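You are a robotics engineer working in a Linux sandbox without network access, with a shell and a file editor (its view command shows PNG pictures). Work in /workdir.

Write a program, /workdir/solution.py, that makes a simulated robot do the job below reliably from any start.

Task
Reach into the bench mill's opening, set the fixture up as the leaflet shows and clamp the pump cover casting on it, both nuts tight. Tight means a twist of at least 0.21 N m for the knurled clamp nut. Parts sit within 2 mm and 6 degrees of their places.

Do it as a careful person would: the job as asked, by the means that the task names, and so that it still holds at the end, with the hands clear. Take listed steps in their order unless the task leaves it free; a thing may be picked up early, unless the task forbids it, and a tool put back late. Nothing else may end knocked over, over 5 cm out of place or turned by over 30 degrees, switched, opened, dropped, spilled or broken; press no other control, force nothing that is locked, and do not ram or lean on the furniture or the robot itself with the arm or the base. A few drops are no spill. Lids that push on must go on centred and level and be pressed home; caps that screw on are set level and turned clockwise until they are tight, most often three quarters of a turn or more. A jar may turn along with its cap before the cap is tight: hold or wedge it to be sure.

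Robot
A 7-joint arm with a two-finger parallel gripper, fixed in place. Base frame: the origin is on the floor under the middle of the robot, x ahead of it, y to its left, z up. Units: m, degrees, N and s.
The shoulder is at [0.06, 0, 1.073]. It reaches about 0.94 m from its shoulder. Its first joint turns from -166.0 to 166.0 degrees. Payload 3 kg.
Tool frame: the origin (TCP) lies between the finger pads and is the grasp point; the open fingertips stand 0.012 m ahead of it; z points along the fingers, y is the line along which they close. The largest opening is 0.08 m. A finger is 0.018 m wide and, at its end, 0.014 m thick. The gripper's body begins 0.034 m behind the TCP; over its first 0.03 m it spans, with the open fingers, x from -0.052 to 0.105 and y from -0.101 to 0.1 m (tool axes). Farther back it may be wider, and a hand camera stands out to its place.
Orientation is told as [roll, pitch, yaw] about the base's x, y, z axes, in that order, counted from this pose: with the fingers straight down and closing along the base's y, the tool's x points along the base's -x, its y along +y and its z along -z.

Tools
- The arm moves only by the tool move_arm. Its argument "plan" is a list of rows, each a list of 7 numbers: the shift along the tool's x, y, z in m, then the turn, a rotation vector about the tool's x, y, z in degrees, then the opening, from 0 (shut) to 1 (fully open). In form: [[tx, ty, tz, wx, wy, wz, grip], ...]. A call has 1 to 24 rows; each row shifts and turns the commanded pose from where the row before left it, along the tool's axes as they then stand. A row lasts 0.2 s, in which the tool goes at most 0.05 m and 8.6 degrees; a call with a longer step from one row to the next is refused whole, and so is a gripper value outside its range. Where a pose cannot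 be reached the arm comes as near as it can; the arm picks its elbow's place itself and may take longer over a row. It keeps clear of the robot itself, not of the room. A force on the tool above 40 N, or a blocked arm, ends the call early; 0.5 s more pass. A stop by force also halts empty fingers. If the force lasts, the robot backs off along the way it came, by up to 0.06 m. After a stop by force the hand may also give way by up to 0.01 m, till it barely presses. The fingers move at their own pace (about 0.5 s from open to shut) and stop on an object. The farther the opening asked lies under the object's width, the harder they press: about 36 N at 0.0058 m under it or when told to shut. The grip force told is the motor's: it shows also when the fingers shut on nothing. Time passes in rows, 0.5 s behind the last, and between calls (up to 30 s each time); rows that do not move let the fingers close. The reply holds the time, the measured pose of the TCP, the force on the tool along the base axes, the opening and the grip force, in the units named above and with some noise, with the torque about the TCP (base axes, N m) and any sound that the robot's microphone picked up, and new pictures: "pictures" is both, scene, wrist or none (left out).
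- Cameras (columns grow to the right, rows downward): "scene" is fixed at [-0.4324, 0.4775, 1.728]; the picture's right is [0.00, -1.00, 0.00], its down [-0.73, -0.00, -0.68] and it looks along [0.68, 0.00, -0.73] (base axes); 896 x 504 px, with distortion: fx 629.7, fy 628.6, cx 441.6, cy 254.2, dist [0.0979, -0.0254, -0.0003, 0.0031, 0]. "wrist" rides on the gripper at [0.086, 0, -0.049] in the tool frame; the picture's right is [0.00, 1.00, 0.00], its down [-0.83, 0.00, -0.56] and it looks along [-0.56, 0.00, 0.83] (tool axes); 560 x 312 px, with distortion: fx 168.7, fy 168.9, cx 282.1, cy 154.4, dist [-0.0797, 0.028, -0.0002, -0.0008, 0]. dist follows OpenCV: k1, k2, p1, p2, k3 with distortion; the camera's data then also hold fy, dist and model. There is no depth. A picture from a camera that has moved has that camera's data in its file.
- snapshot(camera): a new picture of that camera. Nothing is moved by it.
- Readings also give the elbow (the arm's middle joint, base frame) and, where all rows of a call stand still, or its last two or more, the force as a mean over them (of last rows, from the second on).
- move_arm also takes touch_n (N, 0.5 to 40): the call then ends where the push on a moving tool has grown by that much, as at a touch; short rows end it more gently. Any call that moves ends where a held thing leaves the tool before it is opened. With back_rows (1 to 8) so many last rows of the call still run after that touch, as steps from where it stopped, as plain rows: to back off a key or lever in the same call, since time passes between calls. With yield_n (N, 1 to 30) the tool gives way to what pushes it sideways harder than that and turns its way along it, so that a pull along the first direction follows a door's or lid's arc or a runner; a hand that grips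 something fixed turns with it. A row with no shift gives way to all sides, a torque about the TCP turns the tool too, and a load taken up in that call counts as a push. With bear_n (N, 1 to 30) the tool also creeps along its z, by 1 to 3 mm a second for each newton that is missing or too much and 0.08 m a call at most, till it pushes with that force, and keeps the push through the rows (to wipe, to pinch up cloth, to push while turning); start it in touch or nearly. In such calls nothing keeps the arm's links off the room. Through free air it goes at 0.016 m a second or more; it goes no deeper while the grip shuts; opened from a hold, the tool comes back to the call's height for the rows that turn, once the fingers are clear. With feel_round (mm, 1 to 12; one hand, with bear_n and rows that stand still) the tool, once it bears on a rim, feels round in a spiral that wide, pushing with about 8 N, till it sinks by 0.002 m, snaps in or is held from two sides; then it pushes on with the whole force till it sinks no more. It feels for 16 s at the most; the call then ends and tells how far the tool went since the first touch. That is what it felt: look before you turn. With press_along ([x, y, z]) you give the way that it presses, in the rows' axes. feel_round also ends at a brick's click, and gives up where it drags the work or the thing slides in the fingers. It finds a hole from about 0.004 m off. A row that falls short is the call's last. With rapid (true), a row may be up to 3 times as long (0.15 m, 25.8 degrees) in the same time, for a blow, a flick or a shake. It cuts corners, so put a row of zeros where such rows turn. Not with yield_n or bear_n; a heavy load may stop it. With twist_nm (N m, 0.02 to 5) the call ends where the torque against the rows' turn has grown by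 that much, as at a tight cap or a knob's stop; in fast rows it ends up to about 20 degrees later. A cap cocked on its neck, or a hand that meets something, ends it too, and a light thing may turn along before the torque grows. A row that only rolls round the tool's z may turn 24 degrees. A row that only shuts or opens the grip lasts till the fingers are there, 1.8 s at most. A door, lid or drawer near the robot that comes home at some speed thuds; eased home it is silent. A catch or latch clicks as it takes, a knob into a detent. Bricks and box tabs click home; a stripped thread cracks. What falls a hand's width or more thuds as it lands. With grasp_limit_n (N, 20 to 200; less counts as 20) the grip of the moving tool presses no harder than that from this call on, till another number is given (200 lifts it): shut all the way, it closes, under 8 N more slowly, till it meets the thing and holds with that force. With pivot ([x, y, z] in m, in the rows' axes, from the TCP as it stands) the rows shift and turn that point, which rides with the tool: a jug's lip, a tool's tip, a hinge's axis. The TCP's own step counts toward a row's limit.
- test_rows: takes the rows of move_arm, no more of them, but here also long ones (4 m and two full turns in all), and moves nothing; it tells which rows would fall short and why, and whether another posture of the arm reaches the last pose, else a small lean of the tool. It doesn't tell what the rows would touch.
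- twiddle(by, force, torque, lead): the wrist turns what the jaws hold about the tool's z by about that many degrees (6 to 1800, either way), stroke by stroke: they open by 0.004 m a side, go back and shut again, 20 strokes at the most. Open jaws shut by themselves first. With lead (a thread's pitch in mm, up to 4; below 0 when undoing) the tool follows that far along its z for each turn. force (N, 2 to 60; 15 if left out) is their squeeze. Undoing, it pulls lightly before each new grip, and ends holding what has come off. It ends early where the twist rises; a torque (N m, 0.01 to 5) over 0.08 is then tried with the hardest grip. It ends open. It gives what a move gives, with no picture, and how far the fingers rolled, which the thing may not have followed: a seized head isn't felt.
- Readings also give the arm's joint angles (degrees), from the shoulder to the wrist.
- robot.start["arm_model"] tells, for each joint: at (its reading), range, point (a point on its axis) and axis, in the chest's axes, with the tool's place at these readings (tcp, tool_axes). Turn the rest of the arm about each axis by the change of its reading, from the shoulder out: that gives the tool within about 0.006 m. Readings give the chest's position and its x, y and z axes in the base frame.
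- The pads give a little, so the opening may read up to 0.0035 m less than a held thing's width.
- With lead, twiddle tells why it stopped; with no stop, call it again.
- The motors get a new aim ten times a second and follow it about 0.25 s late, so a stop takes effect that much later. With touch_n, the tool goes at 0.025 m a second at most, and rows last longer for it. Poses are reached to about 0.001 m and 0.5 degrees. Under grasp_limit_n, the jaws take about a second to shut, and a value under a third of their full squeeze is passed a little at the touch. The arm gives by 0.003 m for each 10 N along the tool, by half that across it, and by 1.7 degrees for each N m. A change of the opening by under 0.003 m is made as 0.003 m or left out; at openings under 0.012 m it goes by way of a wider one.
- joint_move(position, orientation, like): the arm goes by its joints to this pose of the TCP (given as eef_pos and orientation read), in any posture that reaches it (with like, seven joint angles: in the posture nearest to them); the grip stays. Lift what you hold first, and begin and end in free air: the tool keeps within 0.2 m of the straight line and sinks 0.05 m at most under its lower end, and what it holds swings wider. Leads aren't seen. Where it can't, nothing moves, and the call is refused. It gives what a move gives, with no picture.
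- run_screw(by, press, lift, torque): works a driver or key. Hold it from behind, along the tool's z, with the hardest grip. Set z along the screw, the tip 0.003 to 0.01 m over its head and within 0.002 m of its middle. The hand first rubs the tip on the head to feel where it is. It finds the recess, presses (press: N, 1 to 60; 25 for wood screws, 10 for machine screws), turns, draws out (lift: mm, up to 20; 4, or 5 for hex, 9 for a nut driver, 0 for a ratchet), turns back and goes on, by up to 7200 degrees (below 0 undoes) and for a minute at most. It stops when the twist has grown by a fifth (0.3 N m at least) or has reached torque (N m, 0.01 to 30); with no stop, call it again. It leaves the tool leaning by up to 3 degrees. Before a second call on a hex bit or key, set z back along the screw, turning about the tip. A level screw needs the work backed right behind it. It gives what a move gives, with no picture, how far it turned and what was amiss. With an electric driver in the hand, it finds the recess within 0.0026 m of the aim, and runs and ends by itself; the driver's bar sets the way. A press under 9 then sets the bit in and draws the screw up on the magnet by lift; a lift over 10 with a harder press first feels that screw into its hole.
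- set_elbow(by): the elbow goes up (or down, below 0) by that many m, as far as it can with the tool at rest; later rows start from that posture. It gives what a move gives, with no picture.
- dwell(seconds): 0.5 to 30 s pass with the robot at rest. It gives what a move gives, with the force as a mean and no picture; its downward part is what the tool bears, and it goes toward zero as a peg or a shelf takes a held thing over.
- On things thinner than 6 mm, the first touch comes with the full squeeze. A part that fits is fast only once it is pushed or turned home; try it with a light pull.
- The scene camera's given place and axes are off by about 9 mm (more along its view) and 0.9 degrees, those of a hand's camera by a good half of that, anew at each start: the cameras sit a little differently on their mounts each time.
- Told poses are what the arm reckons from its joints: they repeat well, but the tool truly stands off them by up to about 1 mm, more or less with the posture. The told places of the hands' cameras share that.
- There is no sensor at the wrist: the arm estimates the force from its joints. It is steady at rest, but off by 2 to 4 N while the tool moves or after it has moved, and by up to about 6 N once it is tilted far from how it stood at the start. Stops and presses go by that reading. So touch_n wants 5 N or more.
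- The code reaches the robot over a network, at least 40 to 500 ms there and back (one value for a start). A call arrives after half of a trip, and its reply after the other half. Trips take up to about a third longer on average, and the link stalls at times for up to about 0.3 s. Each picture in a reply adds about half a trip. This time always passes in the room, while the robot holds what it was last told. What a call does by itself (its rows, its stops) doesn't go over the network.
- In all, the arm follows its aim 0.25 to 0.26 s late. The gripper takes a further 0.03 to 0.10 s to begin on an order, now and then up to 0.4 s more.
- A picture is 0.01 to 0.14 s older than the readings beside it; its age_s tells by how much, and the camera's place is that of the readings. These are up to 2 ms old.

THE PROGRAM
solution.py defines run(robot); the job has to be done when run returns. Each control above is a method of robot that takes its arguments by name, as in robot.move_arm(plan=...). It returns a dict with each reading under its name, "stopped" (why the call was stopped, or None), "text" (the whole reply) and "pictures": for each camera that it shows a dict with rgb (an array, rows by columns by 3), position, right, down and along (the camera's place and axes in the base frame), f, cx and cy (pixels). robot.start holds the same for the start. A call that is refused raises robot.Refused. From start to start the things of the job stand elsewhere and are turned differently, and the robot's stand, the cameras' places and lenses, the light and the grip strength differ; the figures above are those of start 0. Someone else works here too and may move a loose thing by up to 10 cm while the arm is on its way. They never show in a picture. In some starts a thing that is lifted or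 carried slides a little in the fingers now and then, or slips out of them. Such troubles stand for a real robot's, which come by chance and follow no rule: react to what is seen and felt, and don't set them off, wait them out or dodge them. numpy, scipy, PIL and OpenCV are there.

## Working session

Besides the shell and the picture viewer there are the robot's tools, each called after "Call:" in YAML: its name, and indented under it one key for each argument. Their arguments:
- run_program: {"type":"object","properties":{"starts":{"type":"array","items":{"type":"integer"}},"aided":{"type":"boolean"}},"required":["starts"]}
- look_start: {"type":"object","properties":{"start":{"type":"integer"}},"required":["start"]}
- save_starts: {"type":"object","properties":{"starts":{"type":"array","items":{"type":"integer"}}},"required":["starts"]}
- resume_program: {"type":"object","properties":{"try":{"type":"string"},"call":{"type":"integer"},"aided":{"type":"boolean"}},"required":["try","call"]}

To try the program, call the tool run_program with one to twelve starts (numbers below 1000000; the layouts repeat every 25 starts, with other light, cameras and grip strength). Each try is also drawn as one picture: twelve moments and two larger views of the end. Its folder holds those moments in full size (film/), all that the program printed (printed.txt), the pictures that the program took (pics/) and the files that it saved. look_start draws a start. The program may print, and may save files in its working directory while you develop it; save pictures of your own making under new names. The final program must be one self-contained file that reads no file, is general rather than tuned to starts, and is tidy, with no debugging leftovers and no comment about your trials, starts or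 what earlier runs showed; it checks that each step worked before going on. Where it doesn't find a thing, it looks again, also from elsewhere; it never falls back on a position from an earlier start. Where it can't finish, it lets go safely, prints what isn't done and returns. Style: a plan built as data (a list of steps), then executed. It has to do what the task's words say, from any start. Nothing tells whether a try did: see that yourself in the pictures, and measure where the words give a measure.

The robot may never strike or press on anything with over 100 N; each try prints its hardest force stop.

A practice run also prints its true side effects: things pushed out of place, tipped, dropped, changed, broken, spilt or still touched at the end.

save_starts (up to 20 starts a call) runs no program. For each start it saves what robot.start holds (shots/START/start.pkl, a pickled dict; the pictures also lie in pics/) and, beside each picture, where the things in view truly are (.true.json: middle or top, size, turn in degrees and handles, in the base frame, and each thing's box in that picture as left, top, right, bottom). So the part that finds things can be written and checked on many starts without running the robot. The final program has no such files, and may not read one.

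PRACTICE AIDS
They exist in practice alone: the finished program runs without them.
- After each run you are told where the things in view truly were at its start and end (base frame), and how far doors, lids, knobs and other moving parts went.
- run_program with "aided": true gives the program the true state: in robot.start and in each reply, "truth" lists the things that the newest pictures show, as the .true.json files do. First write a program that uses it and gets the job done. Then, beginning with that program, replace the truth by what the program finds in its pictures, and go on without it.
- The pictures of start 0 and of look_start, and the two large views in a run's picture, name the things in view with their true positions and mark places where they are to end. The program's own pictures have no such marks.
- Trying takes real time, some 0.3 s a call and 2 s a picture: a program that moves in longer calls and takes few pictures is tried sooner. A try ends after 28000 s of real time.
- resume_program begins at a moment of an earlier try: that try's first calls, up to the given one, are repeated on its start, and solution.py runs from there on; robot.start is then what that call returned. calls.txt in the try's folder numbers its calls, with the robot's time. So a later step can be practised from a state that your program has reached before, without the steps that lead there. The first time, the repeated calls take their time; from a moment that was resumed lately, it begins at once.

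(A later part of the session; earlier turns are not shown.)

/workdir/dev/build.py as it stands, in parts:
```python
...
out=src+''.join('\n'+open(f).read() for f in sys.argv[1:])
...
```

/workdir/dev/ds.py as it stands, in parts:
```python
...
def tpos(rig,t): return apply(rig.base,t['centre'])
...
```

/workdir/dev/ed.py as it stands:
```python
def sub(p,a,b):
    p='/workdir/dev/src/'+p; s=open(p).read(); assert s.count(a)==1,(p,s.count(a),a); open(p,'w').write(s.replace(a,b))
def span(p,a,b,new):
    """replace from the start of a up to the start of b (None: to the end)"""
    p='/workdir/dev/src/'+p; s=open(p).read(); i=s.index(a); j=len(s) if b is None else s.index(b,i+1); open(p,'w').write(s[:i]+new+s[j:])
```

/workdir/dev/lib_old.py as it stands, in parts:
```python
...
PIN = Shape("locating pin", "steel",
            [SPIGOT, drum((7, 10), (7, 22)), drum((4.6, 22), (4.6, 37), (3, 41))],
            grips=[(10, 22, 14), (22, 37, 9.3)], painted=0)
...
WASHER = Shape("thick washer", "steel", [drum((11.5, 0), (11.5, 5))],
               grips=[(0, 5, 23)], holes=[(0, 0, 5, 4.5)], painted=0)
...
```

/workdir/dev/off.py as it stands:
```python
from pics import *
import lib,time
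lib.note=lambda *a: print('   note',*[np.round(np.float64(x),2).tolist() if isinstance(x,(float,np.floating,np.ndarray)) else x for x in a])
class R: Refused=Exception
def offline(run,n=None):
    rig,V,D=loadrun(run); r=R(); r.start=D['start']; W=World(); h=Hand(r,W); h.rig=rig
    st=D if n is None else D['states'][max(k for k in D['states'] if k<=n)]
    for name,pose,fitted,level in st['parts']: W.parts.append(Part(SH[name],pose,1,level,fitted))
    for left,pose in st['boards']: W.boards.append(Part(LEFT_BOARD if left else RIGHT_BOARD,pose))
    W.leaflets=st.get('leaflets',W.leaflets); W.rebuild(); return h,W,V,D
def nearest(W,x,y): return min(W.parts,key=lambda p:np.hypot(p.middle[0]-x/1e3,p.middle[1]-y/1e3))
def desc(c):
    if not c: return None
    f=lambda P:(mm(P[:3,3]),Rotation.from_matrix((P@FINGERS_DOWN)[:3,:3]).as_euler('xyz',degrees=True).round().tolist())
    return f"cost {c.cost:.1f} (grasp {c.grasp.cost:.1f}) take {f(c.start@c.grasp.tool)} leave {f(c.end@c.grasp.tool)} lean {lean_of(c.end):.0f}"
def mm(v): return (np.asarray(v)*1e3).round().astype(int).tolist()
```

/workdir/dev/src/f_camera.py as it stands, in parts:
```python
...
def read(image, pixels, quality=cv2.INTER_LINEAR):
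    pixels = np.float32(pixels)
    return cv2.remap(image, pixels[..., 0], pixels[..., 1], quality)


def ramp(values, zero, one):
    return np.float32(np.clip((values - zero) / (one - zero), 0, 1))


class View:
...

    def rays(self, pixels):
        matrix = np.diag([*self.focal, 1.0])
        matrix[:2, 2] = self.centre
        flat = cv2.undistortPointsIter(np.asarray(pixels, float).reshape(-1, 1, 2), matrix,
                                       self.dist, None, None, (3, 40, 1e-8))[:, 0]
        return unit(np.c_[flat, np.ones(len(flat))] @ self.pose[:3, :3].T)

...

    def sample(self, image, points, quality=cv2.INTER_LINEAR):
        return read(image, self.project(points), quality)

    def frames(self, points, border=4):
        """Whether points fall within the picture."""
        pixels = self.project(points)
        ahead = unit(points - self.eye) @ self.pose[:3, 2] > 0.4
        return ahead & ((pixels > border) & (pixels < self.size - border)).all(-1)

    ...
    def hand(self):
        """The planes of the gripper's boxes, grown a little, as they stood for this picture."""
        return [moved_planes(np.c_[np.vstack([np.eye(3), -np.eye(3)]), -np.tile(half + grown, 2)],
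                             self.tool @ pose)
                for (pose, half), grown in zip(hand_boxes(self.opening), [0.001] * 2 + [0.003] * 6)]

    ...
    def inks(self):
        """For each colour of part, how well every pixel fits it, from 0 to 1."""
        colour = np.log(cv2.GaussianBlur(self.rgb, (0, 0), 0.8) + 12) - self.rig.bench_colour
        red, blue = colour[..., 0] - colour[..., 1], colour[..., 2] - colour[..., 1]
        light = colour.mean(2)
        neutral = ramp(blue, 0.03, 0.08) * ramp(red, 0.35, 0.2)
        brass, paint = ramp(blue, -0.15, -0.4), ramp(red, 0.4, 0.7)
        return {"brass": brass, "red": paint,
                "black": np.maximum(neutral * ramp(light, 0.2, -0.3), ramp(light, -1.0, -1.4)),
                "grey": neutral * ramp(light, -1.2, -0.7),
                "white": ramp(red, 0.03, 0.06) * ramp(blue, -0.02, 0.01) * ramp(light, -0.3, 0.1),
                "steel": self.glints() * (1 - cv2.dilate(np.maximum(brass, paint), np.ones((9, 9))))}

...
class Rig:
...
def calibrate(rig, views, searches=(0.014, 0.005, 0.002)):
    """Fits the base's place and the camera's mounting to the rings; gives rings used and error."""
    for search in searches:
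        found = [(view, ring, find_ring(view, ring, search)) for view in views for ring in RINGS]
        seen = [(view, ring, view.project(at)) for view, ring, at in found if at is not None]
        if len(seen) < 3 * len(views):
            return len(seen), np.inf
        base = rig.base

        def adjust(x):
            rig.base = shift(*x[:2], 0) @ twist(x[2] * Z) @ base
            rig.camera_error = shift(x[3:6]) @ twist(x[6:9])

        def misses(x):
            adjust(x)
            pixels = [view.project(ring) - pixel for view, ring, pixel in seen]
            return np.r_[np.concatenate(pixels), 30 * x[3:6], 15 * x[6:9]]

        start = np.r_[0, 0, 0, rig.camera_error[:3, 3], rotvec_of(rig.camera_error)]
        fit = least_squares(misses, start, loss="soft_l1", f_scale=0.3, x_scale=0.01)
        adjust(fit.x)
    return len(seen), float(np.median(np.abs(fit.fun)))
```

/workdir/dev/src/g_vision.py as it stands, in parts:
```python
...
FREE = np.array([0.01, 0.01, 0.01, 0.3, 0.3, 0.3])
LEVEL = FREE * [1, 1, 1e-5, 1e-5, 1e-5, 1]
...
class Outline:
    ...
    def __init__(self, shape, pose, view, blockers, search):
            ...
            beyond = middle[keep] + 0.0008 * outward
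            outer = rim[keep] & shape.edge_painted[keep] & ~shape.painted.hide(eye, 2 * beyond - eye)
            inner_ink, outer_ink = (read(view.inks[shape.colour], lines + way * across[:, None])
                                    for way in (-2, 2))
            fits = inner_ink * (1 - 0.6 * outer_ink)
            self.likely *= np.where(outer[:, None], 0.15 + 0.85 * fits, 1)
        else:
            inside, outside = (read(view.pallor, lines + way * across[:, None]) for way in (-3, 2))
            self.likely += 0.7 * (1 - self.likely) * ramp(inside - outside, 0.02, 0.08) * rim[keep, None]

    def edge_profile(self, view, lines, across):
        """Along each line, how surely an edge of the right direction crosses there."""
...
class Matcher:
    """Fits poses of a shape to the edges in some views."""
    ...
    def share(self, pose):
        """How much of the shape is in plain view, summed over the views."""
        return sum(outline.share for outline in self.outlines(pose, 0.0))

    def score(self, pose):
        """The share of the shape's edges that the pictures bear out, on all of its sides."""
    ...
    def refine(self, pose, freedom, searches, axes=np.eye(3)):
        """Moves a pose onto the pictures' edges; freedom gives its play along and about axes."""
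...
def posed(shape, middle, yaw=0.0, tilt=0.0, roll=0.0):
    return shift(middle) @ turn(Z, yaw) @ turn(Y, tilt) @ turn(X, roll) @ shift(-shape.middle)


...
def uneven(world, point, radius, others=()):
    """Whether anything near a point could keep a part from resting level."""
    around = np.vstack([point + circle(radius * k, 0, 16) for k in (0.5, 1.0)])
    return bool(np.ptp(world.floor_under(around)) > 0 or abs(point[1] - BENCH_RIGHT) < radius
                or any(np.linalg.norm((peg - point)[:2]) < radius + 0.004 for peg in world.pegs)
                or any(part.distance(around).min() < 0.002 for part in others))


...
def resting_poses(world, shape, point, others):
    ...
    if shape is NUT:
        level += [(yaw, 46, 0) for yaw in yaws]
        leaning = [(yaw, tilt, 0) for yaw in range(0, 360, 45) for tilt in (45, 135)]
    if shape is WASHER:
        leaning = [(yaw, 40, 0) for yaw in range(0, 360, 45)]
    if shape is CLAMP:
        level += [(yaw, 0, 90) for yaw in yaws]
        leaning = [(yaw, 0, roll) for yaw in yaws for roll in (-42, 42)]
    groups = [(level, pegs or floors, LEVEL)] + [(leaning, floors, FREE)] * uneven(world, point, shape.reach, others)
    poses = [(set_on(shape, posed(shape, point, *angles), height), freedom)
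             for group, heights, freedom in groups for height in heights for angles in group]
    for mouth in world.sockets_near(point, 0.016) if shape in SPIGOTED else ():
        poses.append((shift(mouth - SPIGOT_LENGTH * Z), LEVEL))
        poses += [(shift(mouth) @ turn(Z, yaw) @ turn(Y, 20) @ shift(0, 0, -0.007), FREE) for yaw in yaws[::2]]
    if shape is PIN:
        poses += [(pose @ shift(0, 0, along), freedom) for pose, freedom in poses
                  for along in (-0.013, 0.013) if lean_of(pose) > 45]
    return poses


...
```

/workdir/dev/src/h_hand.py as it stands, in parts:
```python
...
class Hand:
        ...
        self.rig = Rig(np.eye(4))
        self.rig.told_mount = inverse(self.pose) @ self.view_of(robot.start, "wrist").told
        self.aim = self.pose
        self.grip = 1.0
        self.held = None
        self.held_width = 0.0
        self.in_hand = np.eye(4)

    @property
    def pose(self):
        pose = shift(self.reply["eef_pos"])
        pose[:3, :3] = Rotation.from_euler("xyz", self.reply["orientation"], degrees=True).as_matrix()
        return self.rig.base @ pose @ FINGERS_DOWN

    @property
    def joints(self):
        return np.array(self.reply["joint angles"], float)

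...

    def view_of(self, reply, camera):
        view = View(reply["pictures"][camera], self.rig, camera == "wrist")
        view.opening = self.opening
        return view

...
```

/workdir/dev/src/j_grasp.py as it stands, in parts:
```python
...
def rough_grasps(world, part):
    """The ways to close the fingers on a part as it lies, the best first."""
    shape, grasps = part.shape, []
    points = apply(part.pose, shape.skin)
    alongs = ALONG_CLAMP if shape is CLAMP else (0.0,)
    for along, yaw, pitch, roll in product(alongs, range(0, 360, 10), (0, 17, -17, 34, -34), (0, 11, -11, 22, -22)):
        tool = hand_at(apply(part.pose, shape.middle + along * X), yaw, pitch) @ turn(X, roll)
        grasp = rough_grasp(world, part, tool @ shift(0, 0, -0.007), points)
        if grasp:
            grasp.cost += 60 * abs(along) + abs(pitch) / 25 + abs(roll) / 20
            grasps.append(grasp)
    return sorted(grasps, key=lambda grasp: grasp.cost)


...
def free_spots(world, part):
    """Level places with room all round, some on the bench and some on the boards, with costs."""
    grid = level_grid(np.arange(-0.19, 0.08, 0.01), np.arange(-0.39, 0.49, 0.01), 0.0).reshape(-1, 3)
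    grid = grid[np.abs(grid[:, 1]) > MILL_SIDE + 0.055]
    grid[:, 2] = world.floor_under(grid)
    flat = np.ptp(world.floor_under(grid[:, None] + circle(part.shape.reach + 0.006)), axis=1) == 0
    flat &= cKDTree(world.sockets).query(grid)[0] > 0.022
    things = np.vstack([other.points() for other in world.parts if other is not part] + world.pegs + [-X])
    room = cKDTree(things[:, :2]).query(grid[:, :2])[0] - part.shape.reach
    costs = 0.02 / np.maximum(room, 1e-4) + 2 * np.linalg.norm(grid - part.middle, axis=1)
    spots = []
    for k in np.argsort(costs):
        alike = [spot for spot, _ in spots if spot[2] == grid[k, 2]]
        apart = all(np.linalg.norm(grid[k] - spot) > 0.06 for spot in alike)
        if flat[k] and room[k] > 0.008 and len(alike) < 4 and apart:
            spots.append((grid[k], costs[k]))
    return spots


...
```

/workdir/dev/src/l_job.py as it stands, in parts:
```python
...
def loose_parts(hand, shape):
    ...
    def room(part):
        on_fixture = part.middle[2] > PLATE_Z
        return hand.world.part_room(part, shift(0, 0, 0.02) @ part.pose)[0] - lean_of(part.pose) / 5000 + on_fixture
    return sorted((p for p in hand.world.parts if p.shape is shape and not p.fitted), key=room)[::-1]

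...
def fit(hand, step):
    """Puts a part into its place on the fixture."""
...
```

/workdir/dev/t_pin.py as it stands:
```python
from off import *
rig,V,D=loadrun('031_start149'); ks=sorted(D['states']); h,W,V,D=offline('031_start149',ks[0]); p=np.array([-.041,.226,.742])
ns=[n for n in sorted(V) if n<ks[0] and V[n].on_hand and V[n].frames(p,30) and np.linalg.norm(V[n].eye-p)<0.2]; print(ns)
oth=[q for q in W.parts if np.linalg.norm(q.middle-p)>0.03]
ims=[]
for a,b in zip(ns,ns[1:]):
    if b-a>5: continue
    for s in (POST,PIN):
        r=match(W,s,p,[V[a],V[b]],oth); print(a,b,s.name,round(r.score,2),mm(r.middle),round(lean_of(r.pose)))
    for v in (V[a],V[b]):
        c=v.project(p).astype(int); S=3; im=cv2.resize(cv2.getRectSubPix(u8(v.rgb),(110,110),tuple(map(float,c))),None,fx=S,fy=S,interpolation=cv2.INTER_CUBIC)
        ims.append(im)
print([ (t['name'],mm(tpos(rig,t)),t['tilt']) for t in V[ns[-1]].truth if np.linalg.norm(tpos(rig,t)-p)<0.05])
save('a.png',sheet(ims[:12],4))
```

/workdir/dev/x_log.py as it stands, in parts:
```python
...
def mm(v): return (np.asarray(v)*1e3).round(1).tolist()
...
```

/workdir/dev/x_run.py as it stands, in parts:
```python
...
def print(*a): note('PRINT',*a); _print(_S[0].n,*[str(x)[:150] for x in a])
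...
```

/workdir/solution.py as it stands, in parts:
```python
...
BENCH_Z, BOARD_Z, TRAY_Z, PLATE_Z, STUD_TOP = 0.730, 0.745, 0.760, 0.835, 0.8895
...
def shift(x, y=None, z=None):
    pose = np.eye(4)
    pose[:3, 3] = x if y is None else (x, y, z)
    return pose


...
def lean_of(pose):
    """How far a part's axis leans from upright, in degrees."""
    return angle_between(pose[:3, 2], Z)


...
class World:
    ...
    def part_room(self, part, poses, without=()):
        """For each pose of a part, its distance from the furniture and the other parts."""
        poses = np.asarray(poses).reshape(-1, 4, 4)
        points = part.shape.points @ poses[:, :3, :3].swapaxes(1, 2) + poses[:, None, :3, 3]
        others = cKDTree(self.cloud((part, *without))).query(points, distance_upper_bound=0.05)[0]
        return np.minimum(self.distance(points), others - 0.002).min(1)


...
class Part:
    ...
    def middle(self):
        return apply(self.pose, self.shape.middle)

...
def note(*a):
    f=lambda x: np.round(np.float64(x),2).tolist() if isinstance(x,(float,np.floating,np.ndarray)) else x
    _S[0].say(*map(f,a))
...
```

```bash
cd /workdir/dev; python - <<'EOF'
from ed import *
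sub('g_vision.py','''ramp(inside - outside, 0.02, 0.08) * rim[keep, None]
''','''ramp(inside - outside, 0.02, 0.08) * rim[keep, None]
            self.likely *= 1 - 0.85 * read(view.inks["bright"], lines - 3 * across[:, None]) * rim[keep, None]
''')
sub('f_camera.py','''        return {"brass": brass, "red": paint,
''','''        bright = np.maximum(brass, paint)
        return {"brass": brass, "red": paint, "bright": bright,
''')
sub('f_camera.py','''cv2.dilate(np.maximum(brass, paint), np.ones''','''cv2.dilate(bright, np.ones''')
EOF
python build.py x_log.py x_run.py; python t_pin.py | grep pin
cat > t_pin3.py <<'EOF'
from off import *
import lib_old,sys
for run in [r.split('/')[-1] for a in sys.argv[1:] for r in sorted(glob.glob(f'/workdir/runs/{a}*'))]:
    h,W,V,D=offline(run); out=[]
    for n,v in V.items():
        if not v.on_hand: continue
        for t in v.truth or []:
            s=SH.get(t['name']); p=tpos(h.rig,t) if s else None
            if s in (PIN,WASHER) and t['tilt']<3 and v.frames(p,30) and np.linalg.norm(v.eye-p)<0.15:
                m=Matcher(W,s,[v]); P=posed(s,p)
                if m.share(P)<0.6: continue
                P=m.refine(P,LEVEL,[0.003,0]); a=m.score(P); keep=v.inks['bright']; v.inks['bright']=keep*0; b=m.score(P); v.inks['bright']=keep
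                if b>0.3: out.append((round(a/b,2),round(b,2),n,s.name[-4:],mm(p)))
        v.__dict__.pop('inks',None); v.__dict__.pop('slopes',None); v.__dict__.pop('pallor',None)
    print(run,len(out),sorted(out)[:3],flush=True)
EOF
timeout 550 python t_pin3.py 031 | cut -c1-220
```

```text
50 54 locating pin 0.27 [-46, 223, 751] 16
66 70 locating pin 0.27 [-40, 234, 750] 0
031_start149 47 [(0.56, 0.38, 1084, 'sher', [1, 87, 871]), (0.67, 0.34, 1096, 'sher', [1, -85, 871]), (0.74, 0.34, 1082, 'sher', [1, 87, 871])]
031_start150 51 [(0.53, 0.38, 520, 'sher', [-1, 87, 871]), (0.62, 0.39, 532, 'sher', [-1, -86, 871]), (0.74, 0.46, 508, 'sher', [-1, -86, 871])]
031_start151 54 [(0.58, 0.42, 639, 'sher', [-1, -87, 871]), (0.61, 0.41, 629, 'sher', [-1, 85, 871]), (0.67, 0.46, 592, 'sher', [-1, 85, 871])]
031_start152 58 [(0.7, 0.38, 531, 'sher', [0, -86, 871]), (0.77, 0.37, 519, 'sher', [0, 86, 871]), (0.83, 0.41, 482, 'sher', [0, 86, 871])]
031_start153 48 [(0.52, 0.37, 1140, 'sher', [0, 87, 871]), (0.83, 0.5, 1104, 'sher', [0, 87, 871]), (0.89, 0.32, 1106, 'sher', [0, 87, 871])]
031_start154 53 [(0.78, 0.36, 608, 'sher', [1, -85, 871]), (0.78, 0.39, 596, 'sher', [1, 87, 871]), (0.8, 0.36, 564, 'sher', [1, 86, 871])]
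031_start155 57 [(0.66, 0.33, 631, 'sher', [0, -85, 871]), (0.67, 0.34, 617, 'sher', [0, 87, 871]), (0.76, 0.39, 607, 'sher', [1, -85, 871])]
031_start156 52 [(0.62, 0.37, 459, 'sher', [0, 86, 871]), (0.66, 0.39, 473, 'sher', [0, -85, 871]), (0.69, 0.36, 461, 'sher', [0, 86, 871])]
031_start157 60 [(0.62, 0.33, 756, 'sher', [-2, -85, 871]), (0.68, 0.35, 744, 'sher', [-1, 87, 871]), (0.7, 0.32, 754, 'sher', [-2, -85, 871])]
031_start158 48 [(0.72, 0.39, 612, 'sher', [0, 85, 871]), (0.77, 0.32, 624, 'sher', [-1, -87, 871]), (0.84, 0.43, 548, 'sher', [-1, 86, 871])]
031_start159 52 [(0.6, 0.38, 677, 'sher', [1, 86, 871]), (0.79, 0.33, 636, 'sher', [1, 86, 871]), (0.84, 0.46, 634, 'sher', [1, 86, 871])]
031_start160 58 [(0.62, 0.33, 576, 'sher', [0, -85, 871]), (0.62, 0.39, 564, 'sher', [1, 86, 871]), (0.71, 0.33, 562, 'sher', [1, 86, 871])]
```

```bash
cd /workdir/dev; sed -i "s/if m.share(P)<0.6: continue/if m.share(P)<0.6 or any(u['name']==NUT.name and np.linalg.norm(tpos(h.rig,u)-p)<0.03 for u in v.truth): continue/" t_pin3.py; timeout 550 python t_pin3.py 031 029 | cut -c1-200
```

```text
031_start149 39 [(1.0, 0.35, 1065, ' pin', [-35, -35, 846]), (1.0, 0.36, 979, 'sher', [-161, 292, 755]), (1.0, 0.37, 506, ' pin', [-35, 37, 845])]
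031_start150 47 [(1.0, 0.31, 377, ' pin', [-37, 36, 846]), (1.0, 0.32, 343, ' pin', [-37, -36, 845]), (1.0, 0.32, 455, ' pin', [-37, -36, 845])]
031_start151 46 [(1.0, 0.4, 639, ' pin', [-37, -36, 846]), (1.0, 0.43, 238, ' pin', [-78, 472, 750]), (1.0, 0.48, 161, ' pin', [-206, 71, 750])]
031_start152 52 [(1.0, 0.3, 502, ' pin', [-35, -36, 846]), (1.0, 0.31, 519, ' pin', [-35, 36, 846]), (1.0, 0.32, 301, ' pin', [-36, 37, 845])]
031_start153 45 [(1.0, 0.32, 143, 'sher', [-175, 307, 755]), (1.0, 0.32, 418, ' pin', [-36, -36, 845]), (1.0, 0.32, 1121, ' pin', [-36, -36, 845])]
031_start154 47 [(0.98, 0.6, 284, ' pin', [-35, 36, 845]), (1.0, 0.3, 541, ' pin', [-35, -36, 845]), (1.0, 0.34, 515, ' pin', [-35, 36, 845])]
031_start155 53 [(0.84, 0.57, 599, 'sher', [1, -85, 871]), (1.0, 0.3, 550, ' pin', [-36, -35, 845]), (1.0, 0.38, 163, 'sher', [-162, 351, 755])]
031_start156 46 [(1.0, 0.3, 397, ' pin', [-35, -35, 846]), (1.0, 0.3, 442, ' pin', [-35, -35, 846]), (1.0, 0.32, 449, ' pin', [-35, -35, 846])]
031_start157 53 [(0.98, 0.54, 369, ' pin', [-37, 37, 845]), (1.0, 0.32, 273, ' pin', [-65, 237, 750]), (1.0, 0.32, 494, ' pin', [-37, -35, 845])]
031_start158 43 [(1.0, 0.31, 626, ' pin', [-36, -36, 846]), (1.0, 0.32, 485, 'sher', [-162, 350, 755]), (1.0, 0.34, 299, ' pin', [-37, -36, 868])]
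031_start159 49 [(1.0, 0.31, 604, ' pin', [-35, -36, 845]), (1.0, 0.32, 405, ' pin', [-35, 36, 845]), (1.0, 0.32, 478, ' pin', [-35, -36, 845])]
031_start160 50 [(0.99, 0.69, 267, ' pin', [-35, 37, 845]), (0.99, 0.73, 274, ' pin', [-35, 37, 845]), (1.0, 0.31, 417, ' pin', [-35, 37, 846])]
029_start137 45 [(1.0, 0.3, 177, ' pin', [-37, 37, 867]), (1.0, 0.31, 370, ' pin', [-35, -35, 846]), (1.0, 0.31, 419, ' pin', [-35, -35, 846])]
029_start138 38 [(1.0, 0.34, 288, ' pin', [-36, -38, 845]), (1.0, 0.42, 177, ' pin', [-190, 22, 750]), (1.0, 0.47, 216, ' pin', [-36, 34, 845])]
029_start139 42 [(0.99, 0.76, 235, ' pin', [-36, -36, 845]), (1.0, 0.3, 275, ' pin', [-36, -36, 845]), (1.0, 0.31, 378, ' pin', [-36, -36, 845])]
029_start140 43 [(0.91, 0.75, 187, ' pin', [-37, 35, 845]), (0.99, 0.6, 213, ' pin', [-37, 35, 845]), (1.0, 0.32, 311, ' pin', [-36, -36, 846])]
029_start141 48 [(0.99, 0.62, 270, ' pin', [-35, 35, 845]), (1.0, 0.3, 520, ' pin', [-36, -36, 845]), (1.0, 0.31, 569, ' pin', [-36, -36, 845])]
029_start142 46 [(1.0, 0.31, 487, ' pin', [-36, -35, 845]), (1.0, 0.31, 567, ' pin', [-36, -35, 845]), (1.0, 0.32, 541, ' pin', [-36, -35, 845])]
029_start143 41 [(0.99, 0.34, 424, ' pin', [-36, -36, 845]), (1.0, 0.32, 447, ' pin', [-36, 36, 846]), (1.0, 0.36, 326, ' pin', [-37, 37, 846])]
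029_start144 44 [(0.89, 0.49, 168, ' pin', [-35, -37, 867]), (1.0, 0.31, 291, ' pin', [-35, -37, 845]), (1.0, 0.32, 311, ' pin', [-36, 35, 845])]
029_start145 41 [(1.0, 0.31, 510, ' pin', [-36, 36, 846]), (1.0, 0.31, 515, ' pin', [-36, 36, 846]), (1.0, 0.38, 568, ' pin', [-36, 36, 846])]
029_start146 51 [(1.0, 0.31, 392, ' pin', [-35, 35, 846]), (1.0, 0.34, 189, 'sher', [-162, 290, 755]), (1.0, 0.34, 519, ' pin', [-35, -37, 846])]
029_start147 47 [(1.0, 0.34, 149, ' pin', [-205, 133, 750]), (1.0, 0.34, 429, ' pin', [-36, 34, 845]), (1.0, 0.35, 273, ' pin', [-35, 35, 867])]
029_start148 46 [(1.0, 0.3, 444, ' pin', [-36, -36, 845]), (1.0, 0.31, 351, ' pin', [-36, 36, 845]), (1.0, 0.31, 492, ' pin', [-36, -36, 845])]
```

```bash
cd /workdir/dev; cat > build.py <<'EOF'
"""build.py [extras]: with extras a logging build, without them the final program"""
import glob,sys
src=''.join(open(f).read() for f in sorted(glob.glob('/workdir/dev/src/*.py')))
open('/workdir/dev/lib.py','w').write(src)
if sys.argv[1:]: out=src+''.join('\n'+open(f).read() for f in sys.argv[1:])
else: out=''.join(l for l in src.splitlines(True) if not l.lstrip().startswith('note('))
open('/workdir/solution.py','w').write(out.rstrip('\n')+'\n')
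EOF
python build.py; cat > lint.py <<'EOF'
import ast,re,builtins,symtable
s=open('/workdir/solution.py').read(); t=ast.parse(s); L=s.split('\n')
print('lines',len(L),'long',[(i+1,len(l)) for i,l in enumerate(L) if len(l)>115], 'trailing',[i+1 for i,l in enumerate(L) if l!=l.rstrip()])
loads=[n.id for n in ast.walk(t) if isinstance(n,ast.Name) and isinstance(n.ctx,ast.Load)]+[n.attr for n in ast.walk(t) if isinstance(n,ast.Attribute) and isinstance(n.ctx,ast.Load)]
top=symtable.symtable(s,'s','exec'); G={x.get_name() for x in top.get_symbols() if x.is_assigned() or x.is_imported() or x.is_namespace()}
print('unused globals',[g for g in G if g not in loads])
print('unused methods',[n.name for n in ast.walk(t) if isinstance(n,ast.FunctionDef) and n.name not in loads and not n.name.startswith('__')])
print('unused attrs',{n.attr for n in ast.walk(t) if isinstance(n,ast.Attribute) and isinstance(n.ctx,ast.Store) and n.attr not in loads})
def walk(tb):
    for x in tb.get_symbols():
        if x.is_global() and x.is_referenced() and x.get_name() not in G and not hasattr(builtins,x.get_name()): print('undefined',tb.get_name(),x.get_name())
    for c in tb.get_children(): walk(c)
walk(top)
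for f in ast.walk(t):
    if isinstance(f,ast.FunctionDef):
        ld={n.id for n in ast.walk(f) if isinstance(n,ast.Name) and isinstance(n.ctx,ast.Load)}
        st={n.id for n in ast.walk(f) if isinstance(n,ast.Name) and isinstance(n.ctx,ast.Store)}|{a.arg for a in f.args.args}
        u=[x for x in st-ld if x not in('_','self')]
        if u: print('unused local',f.name,u)
        sh=[x for x in st&G]
        if sh: print('shadows',f.name,sh)
print([l for l in L if re.search(r'note\(|truth|pickle|open\(|#.*(start \d|run \d|trial)',l)])
EOF
python lint.py
```

```text
lines 2248 long [(947, 117), (1556, 116), (2063, 116)] trailing []
unused globals ['run']
unused methods ['run', 'on_level', 'force']
unused attrs set()
shadows shift ['x', 'y']
shadows box_corners ['x', 'y']
shadows level_grid ['x', 'y']
shadows calibrate ['fit']
shadows slab ['x', 'y']
shadows rib ['y', 'heading']
shadows hole_edges ['x', 'y']
shadows find_boards ['side']
shadows find_leaflet ['x', 'y']
shadows take_stock ['xy']
shadows grasps_of ['x']
shadows pinched_span ['y']
shadows free_spots ['alike']
shadows resting_places ['side']
shadows touches ['side']
shadows raking_strokes ['side', 'heading']
shadows seat ['xy', 'heading']
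shadows first_guess ['x', 'y']
shadows __init__ ['x', 'xy', 'y']
shadows mill_solids ['x', 'xy', 'y']
shadows rebuild ['xy']
shadows floor_under ['x', 'y']
shadows project ['x', 'y']
shadows glints ['x', 'xy', 'y']
shadows __init__ ['side']
shadows edge_profile ['x', 'y']
shadows spots ['xy']
shadows adjust ['x']
shadows misses ['x']
[]
```

```bash
cd /workdir/dev; sed -n '947p;1556p;2063p' ../solution.py; python - <<'EOF'
from ed import *
span('f_camera.py','    def rays(self, pixels):','    def sample(self','')
span('h_hand.py','''    @property
    def force(self):''','    def view_of(','')
sub('f_camera.py','''        fit = least_squares(misses, start, loss="soft_l1", f_scale=0.3, x_scale=0.01)
        adjust(fit.x)
    return len(seen), float(np.median(np.abs(fit.fun)))''','''        solution = least_squares(misses, start, loss="soft_l1", f_scale=0.3, x_scale=0.01)
        adjust(solution.x)
    return len(seen), float(np.median(np.abs(solution.fun)))''')
sub('j_grasp.py','''        alike = [spot for spot, _ in spots if spot[2] == grid[k, 2]]
        apart = all(np.linalg.norm(grid[k] - spot) > 0.06 for spot in alike)
        if flat[k] and room[k] > 0.008 and len(alike) < 4 and apart:''','''        as_high = [spot for spot, _ in spots if spot[2] == grid[k, 2]]
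        apart = all(np.linalg.norm(grid[k] - spot) > 0.06 for spot in as_high)
        if flat[k] and room[k] > 0.008 and len(as_high) < 4 and apart:''')
sub('g_vision.py','''    groups = [(level, pegs or floors, LEVEL)] + [(leaning, floors, FREE)] * uneven(world, point, shape.reach, others)
''','''    groups = [(level, pegs or floors, LEVEL)]
    if uneven(world, point, shape.reach, others):
        groups.append((leaning, floors, FREE))
''')
sub('j_grasp.py','''    for along, yaw, pitch, roll in product(alongs, range(0, 360, 10), (0, 17, -17, 34, -34), (0, 11, -11, 22, -22)):
''','''    pitches, rolls = (0, 17, -17, 34, -34), (0, 11, -11, 22, -22)
    for along, yaw, pitch, roll in product(alongs, range(0, 360, 10), pitches, rolls):
''')
sub('l_job.py','''        on_fixture = part.middle[2] > PLATE_Z
        return hand.world.part_room(part, shift(0, 0, 0.02) @ part.pose)[0] - lean_of(part.pose) / 5000 + on_fixture
''','''        above = hand.world.part_room(part, shift(0, 0, 0.02) @ part.pose)[0]
        on_fixture = part.middle[2] > PLATE_Z
        return above - lean_of(part.pose) / 5000 + on_fixture
''')
EOF
grep -n "\.rays(\|\.force\b\|on_level" src/*.py x_*.py; python build.py; python lint.py | grep -v shadows
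```

```text
    groups = [(level, pegs or floors, LEVEL)] + [(leaning, floors, FREE)] * uneven(world, point, shape.reach, others)
    for along, yaw, pitch, roll in product(alongs, range(0, 360, 10), (0, 17, -17, 34, -34), (0, 11, -11, 22, -22)):
        return hand.world.part_room(part, shift(0, 0, 0.02) @ part.pose)[0] - lean_of(part.pose) / 5000 + on_fixture
x_e2.py:11:            print((x,y),mm(h.pose[:3,3]-0.012*Z),h.force.round(1),(h.rig.base[:3,:3]@h.reply['moment']).round(2))
x_shape.py:10:        q=h.pose; m=hand_points(0.0); print(tag,q[:3,3].round(4),h.force.round(1),np.round(h.rig.base[:3,:3]@h.reply['moment'],2),bool(s),'model low',apply(q,m)[:,2].min().round(4)); h.line(g)
lines 2237 long [] trailing []
unused globals ['run']
unused methods ['run']
unused attrs set()
[]
```

Call:
run_program:
  starts: [203]
  aided: false

```text
start 203: the program ran to its end; ended at 1705 s after 843 calls; force stops 0; side effects: none; picture: runs/032_start203/film.png
truly, at the start (base frame, m): brass rest pad middle [0.247, 0.234, 0.742], turned 53.0 degrees; brass rest pad middle [0.294, 0.236, 0.742], turned -119.0 degrees; brass rest pad middle [0.256, 0.32, 0.747], turned 92.0 degrees; locating pin middle [0.393, 0.521, 0.737], turned -49.0 degrees; heel post middle [0.19, 0.529, 0.75], turned 159.0 degrees; strap clamp middle [0.539, -0.075, 0.736], turned -61.0 degrees; thick washer middle [0.176, 0.397, 0.755], turned 41.0 degrees; locating pin middle [0.139, 0.481, 0.75], turned -28.0 degrees; heel post middle [0.377, 0.196, 0.75], turned -157.0 degrees; strap clamp middle [0.683, 0.014, 0.751], turned 133.0 degrees; thick washer middle [0.215, 0.352, 0.755], turned 41.0 degrees; pump cover casting middle [0.832, 0.098, 0.745], turned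 -20.0 degrees; knurled clamp nut middle [0.477, 0.021, 0.739], turned -164.0 degrees; knurled clamp nut middle [0.663, -0.197, 0.739], turned -22.0 degrees
truly, at the end (base frame, m): strap clamp middle [0.617, 0.197, 0.863], turned -45.0 degrees; heel post middle [0.638, 0.177, 0.845], turned -136.0 degrees; strap clamp middle [0.494, 0.32, 0.863], turned 135.0 degrees; pump cover casting middle [0.55, 0.252, 0.864], turned -45.0 degrees; knurled clamp nut middle [0.495, 0.32, 0.883], turned 157.0 degrees; knurled clamp nut middle [0.617, 0.198, 0.883], turned -117.0 degrees; parts board middle [0.668, -0.071, 0.737], turned -44.0 degrees; parts board middle [0.261, 0.433, 0.743], turned -49.0 degrees
right heel post: no free way for the arm
right heel post: the heel post left the fingers
right heel post: the heel post left the fingers
right heel post: the heel post stood on its head
left strap clamp: the strap clamp left the fingers
left washer: the thick washer has shifted in the fingers
The fixture is set up and the casting is clamped.
```

View /workdir/runs/032_start203/film.png

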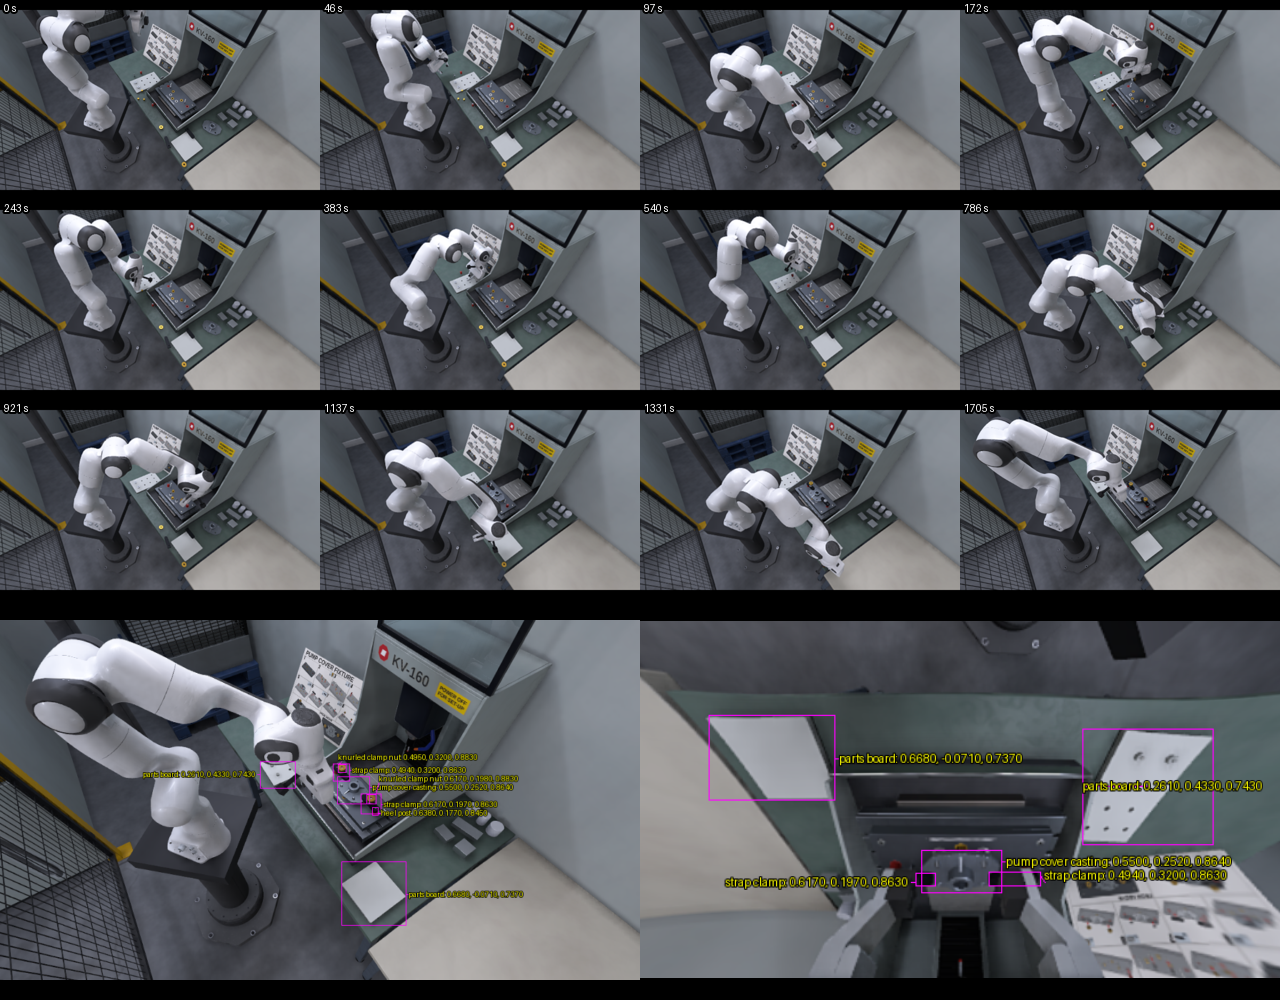

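```bash
cd /workdir/runs/032_start203; ls; ls pics | wc -l; ls pics | tail -4; tail -30 calls.txt | cut -c1-220
```

```text
calls.txt
film
film.png
pics
printed.txt
solution.py
402
900_wrist.json
900_wrist.png
902_wrist.json
902_wrist.png
798 1353.4 s snapshot
799 1356.2 s joint_move
800 1356.3 s snapshot
801 1358.6 s move_arm
802 1360.9 s joint_move
803 1363.9 s move_arm
804 1426.0 s twiddle
805 1426.8 s move_arm
806 1486.3 s twiddle
807 1487.3 s move_arm
808 1521.9 s twiddle
809 1523.4 s move_arm
810 1523.5 s snapshot
811 1526.6 s joint_move
812 1526.6 s snapshot
813 1529.0 s move_arm
814 1531.4 s joint_move
815 1534.4 s move_arm
816 1597.6 s twiddle
817 1598.5 s move_arm
818 1658.6 s twiddle
819 1659.6 s move_arm
820 1694.6 s twiddle
821 1696.2 s move_arm
822 1696.2 s snapshot
823 1698.8 s joint_move
824 1698.9 s snapshot
825 1700.9 s move_arm
826 1702.8 s move_arm
827 1704.9 s joint_move
```

```bash
cd /workdir/dev; python build.py x_log.py x_run.py
```

```text
(no output)
```

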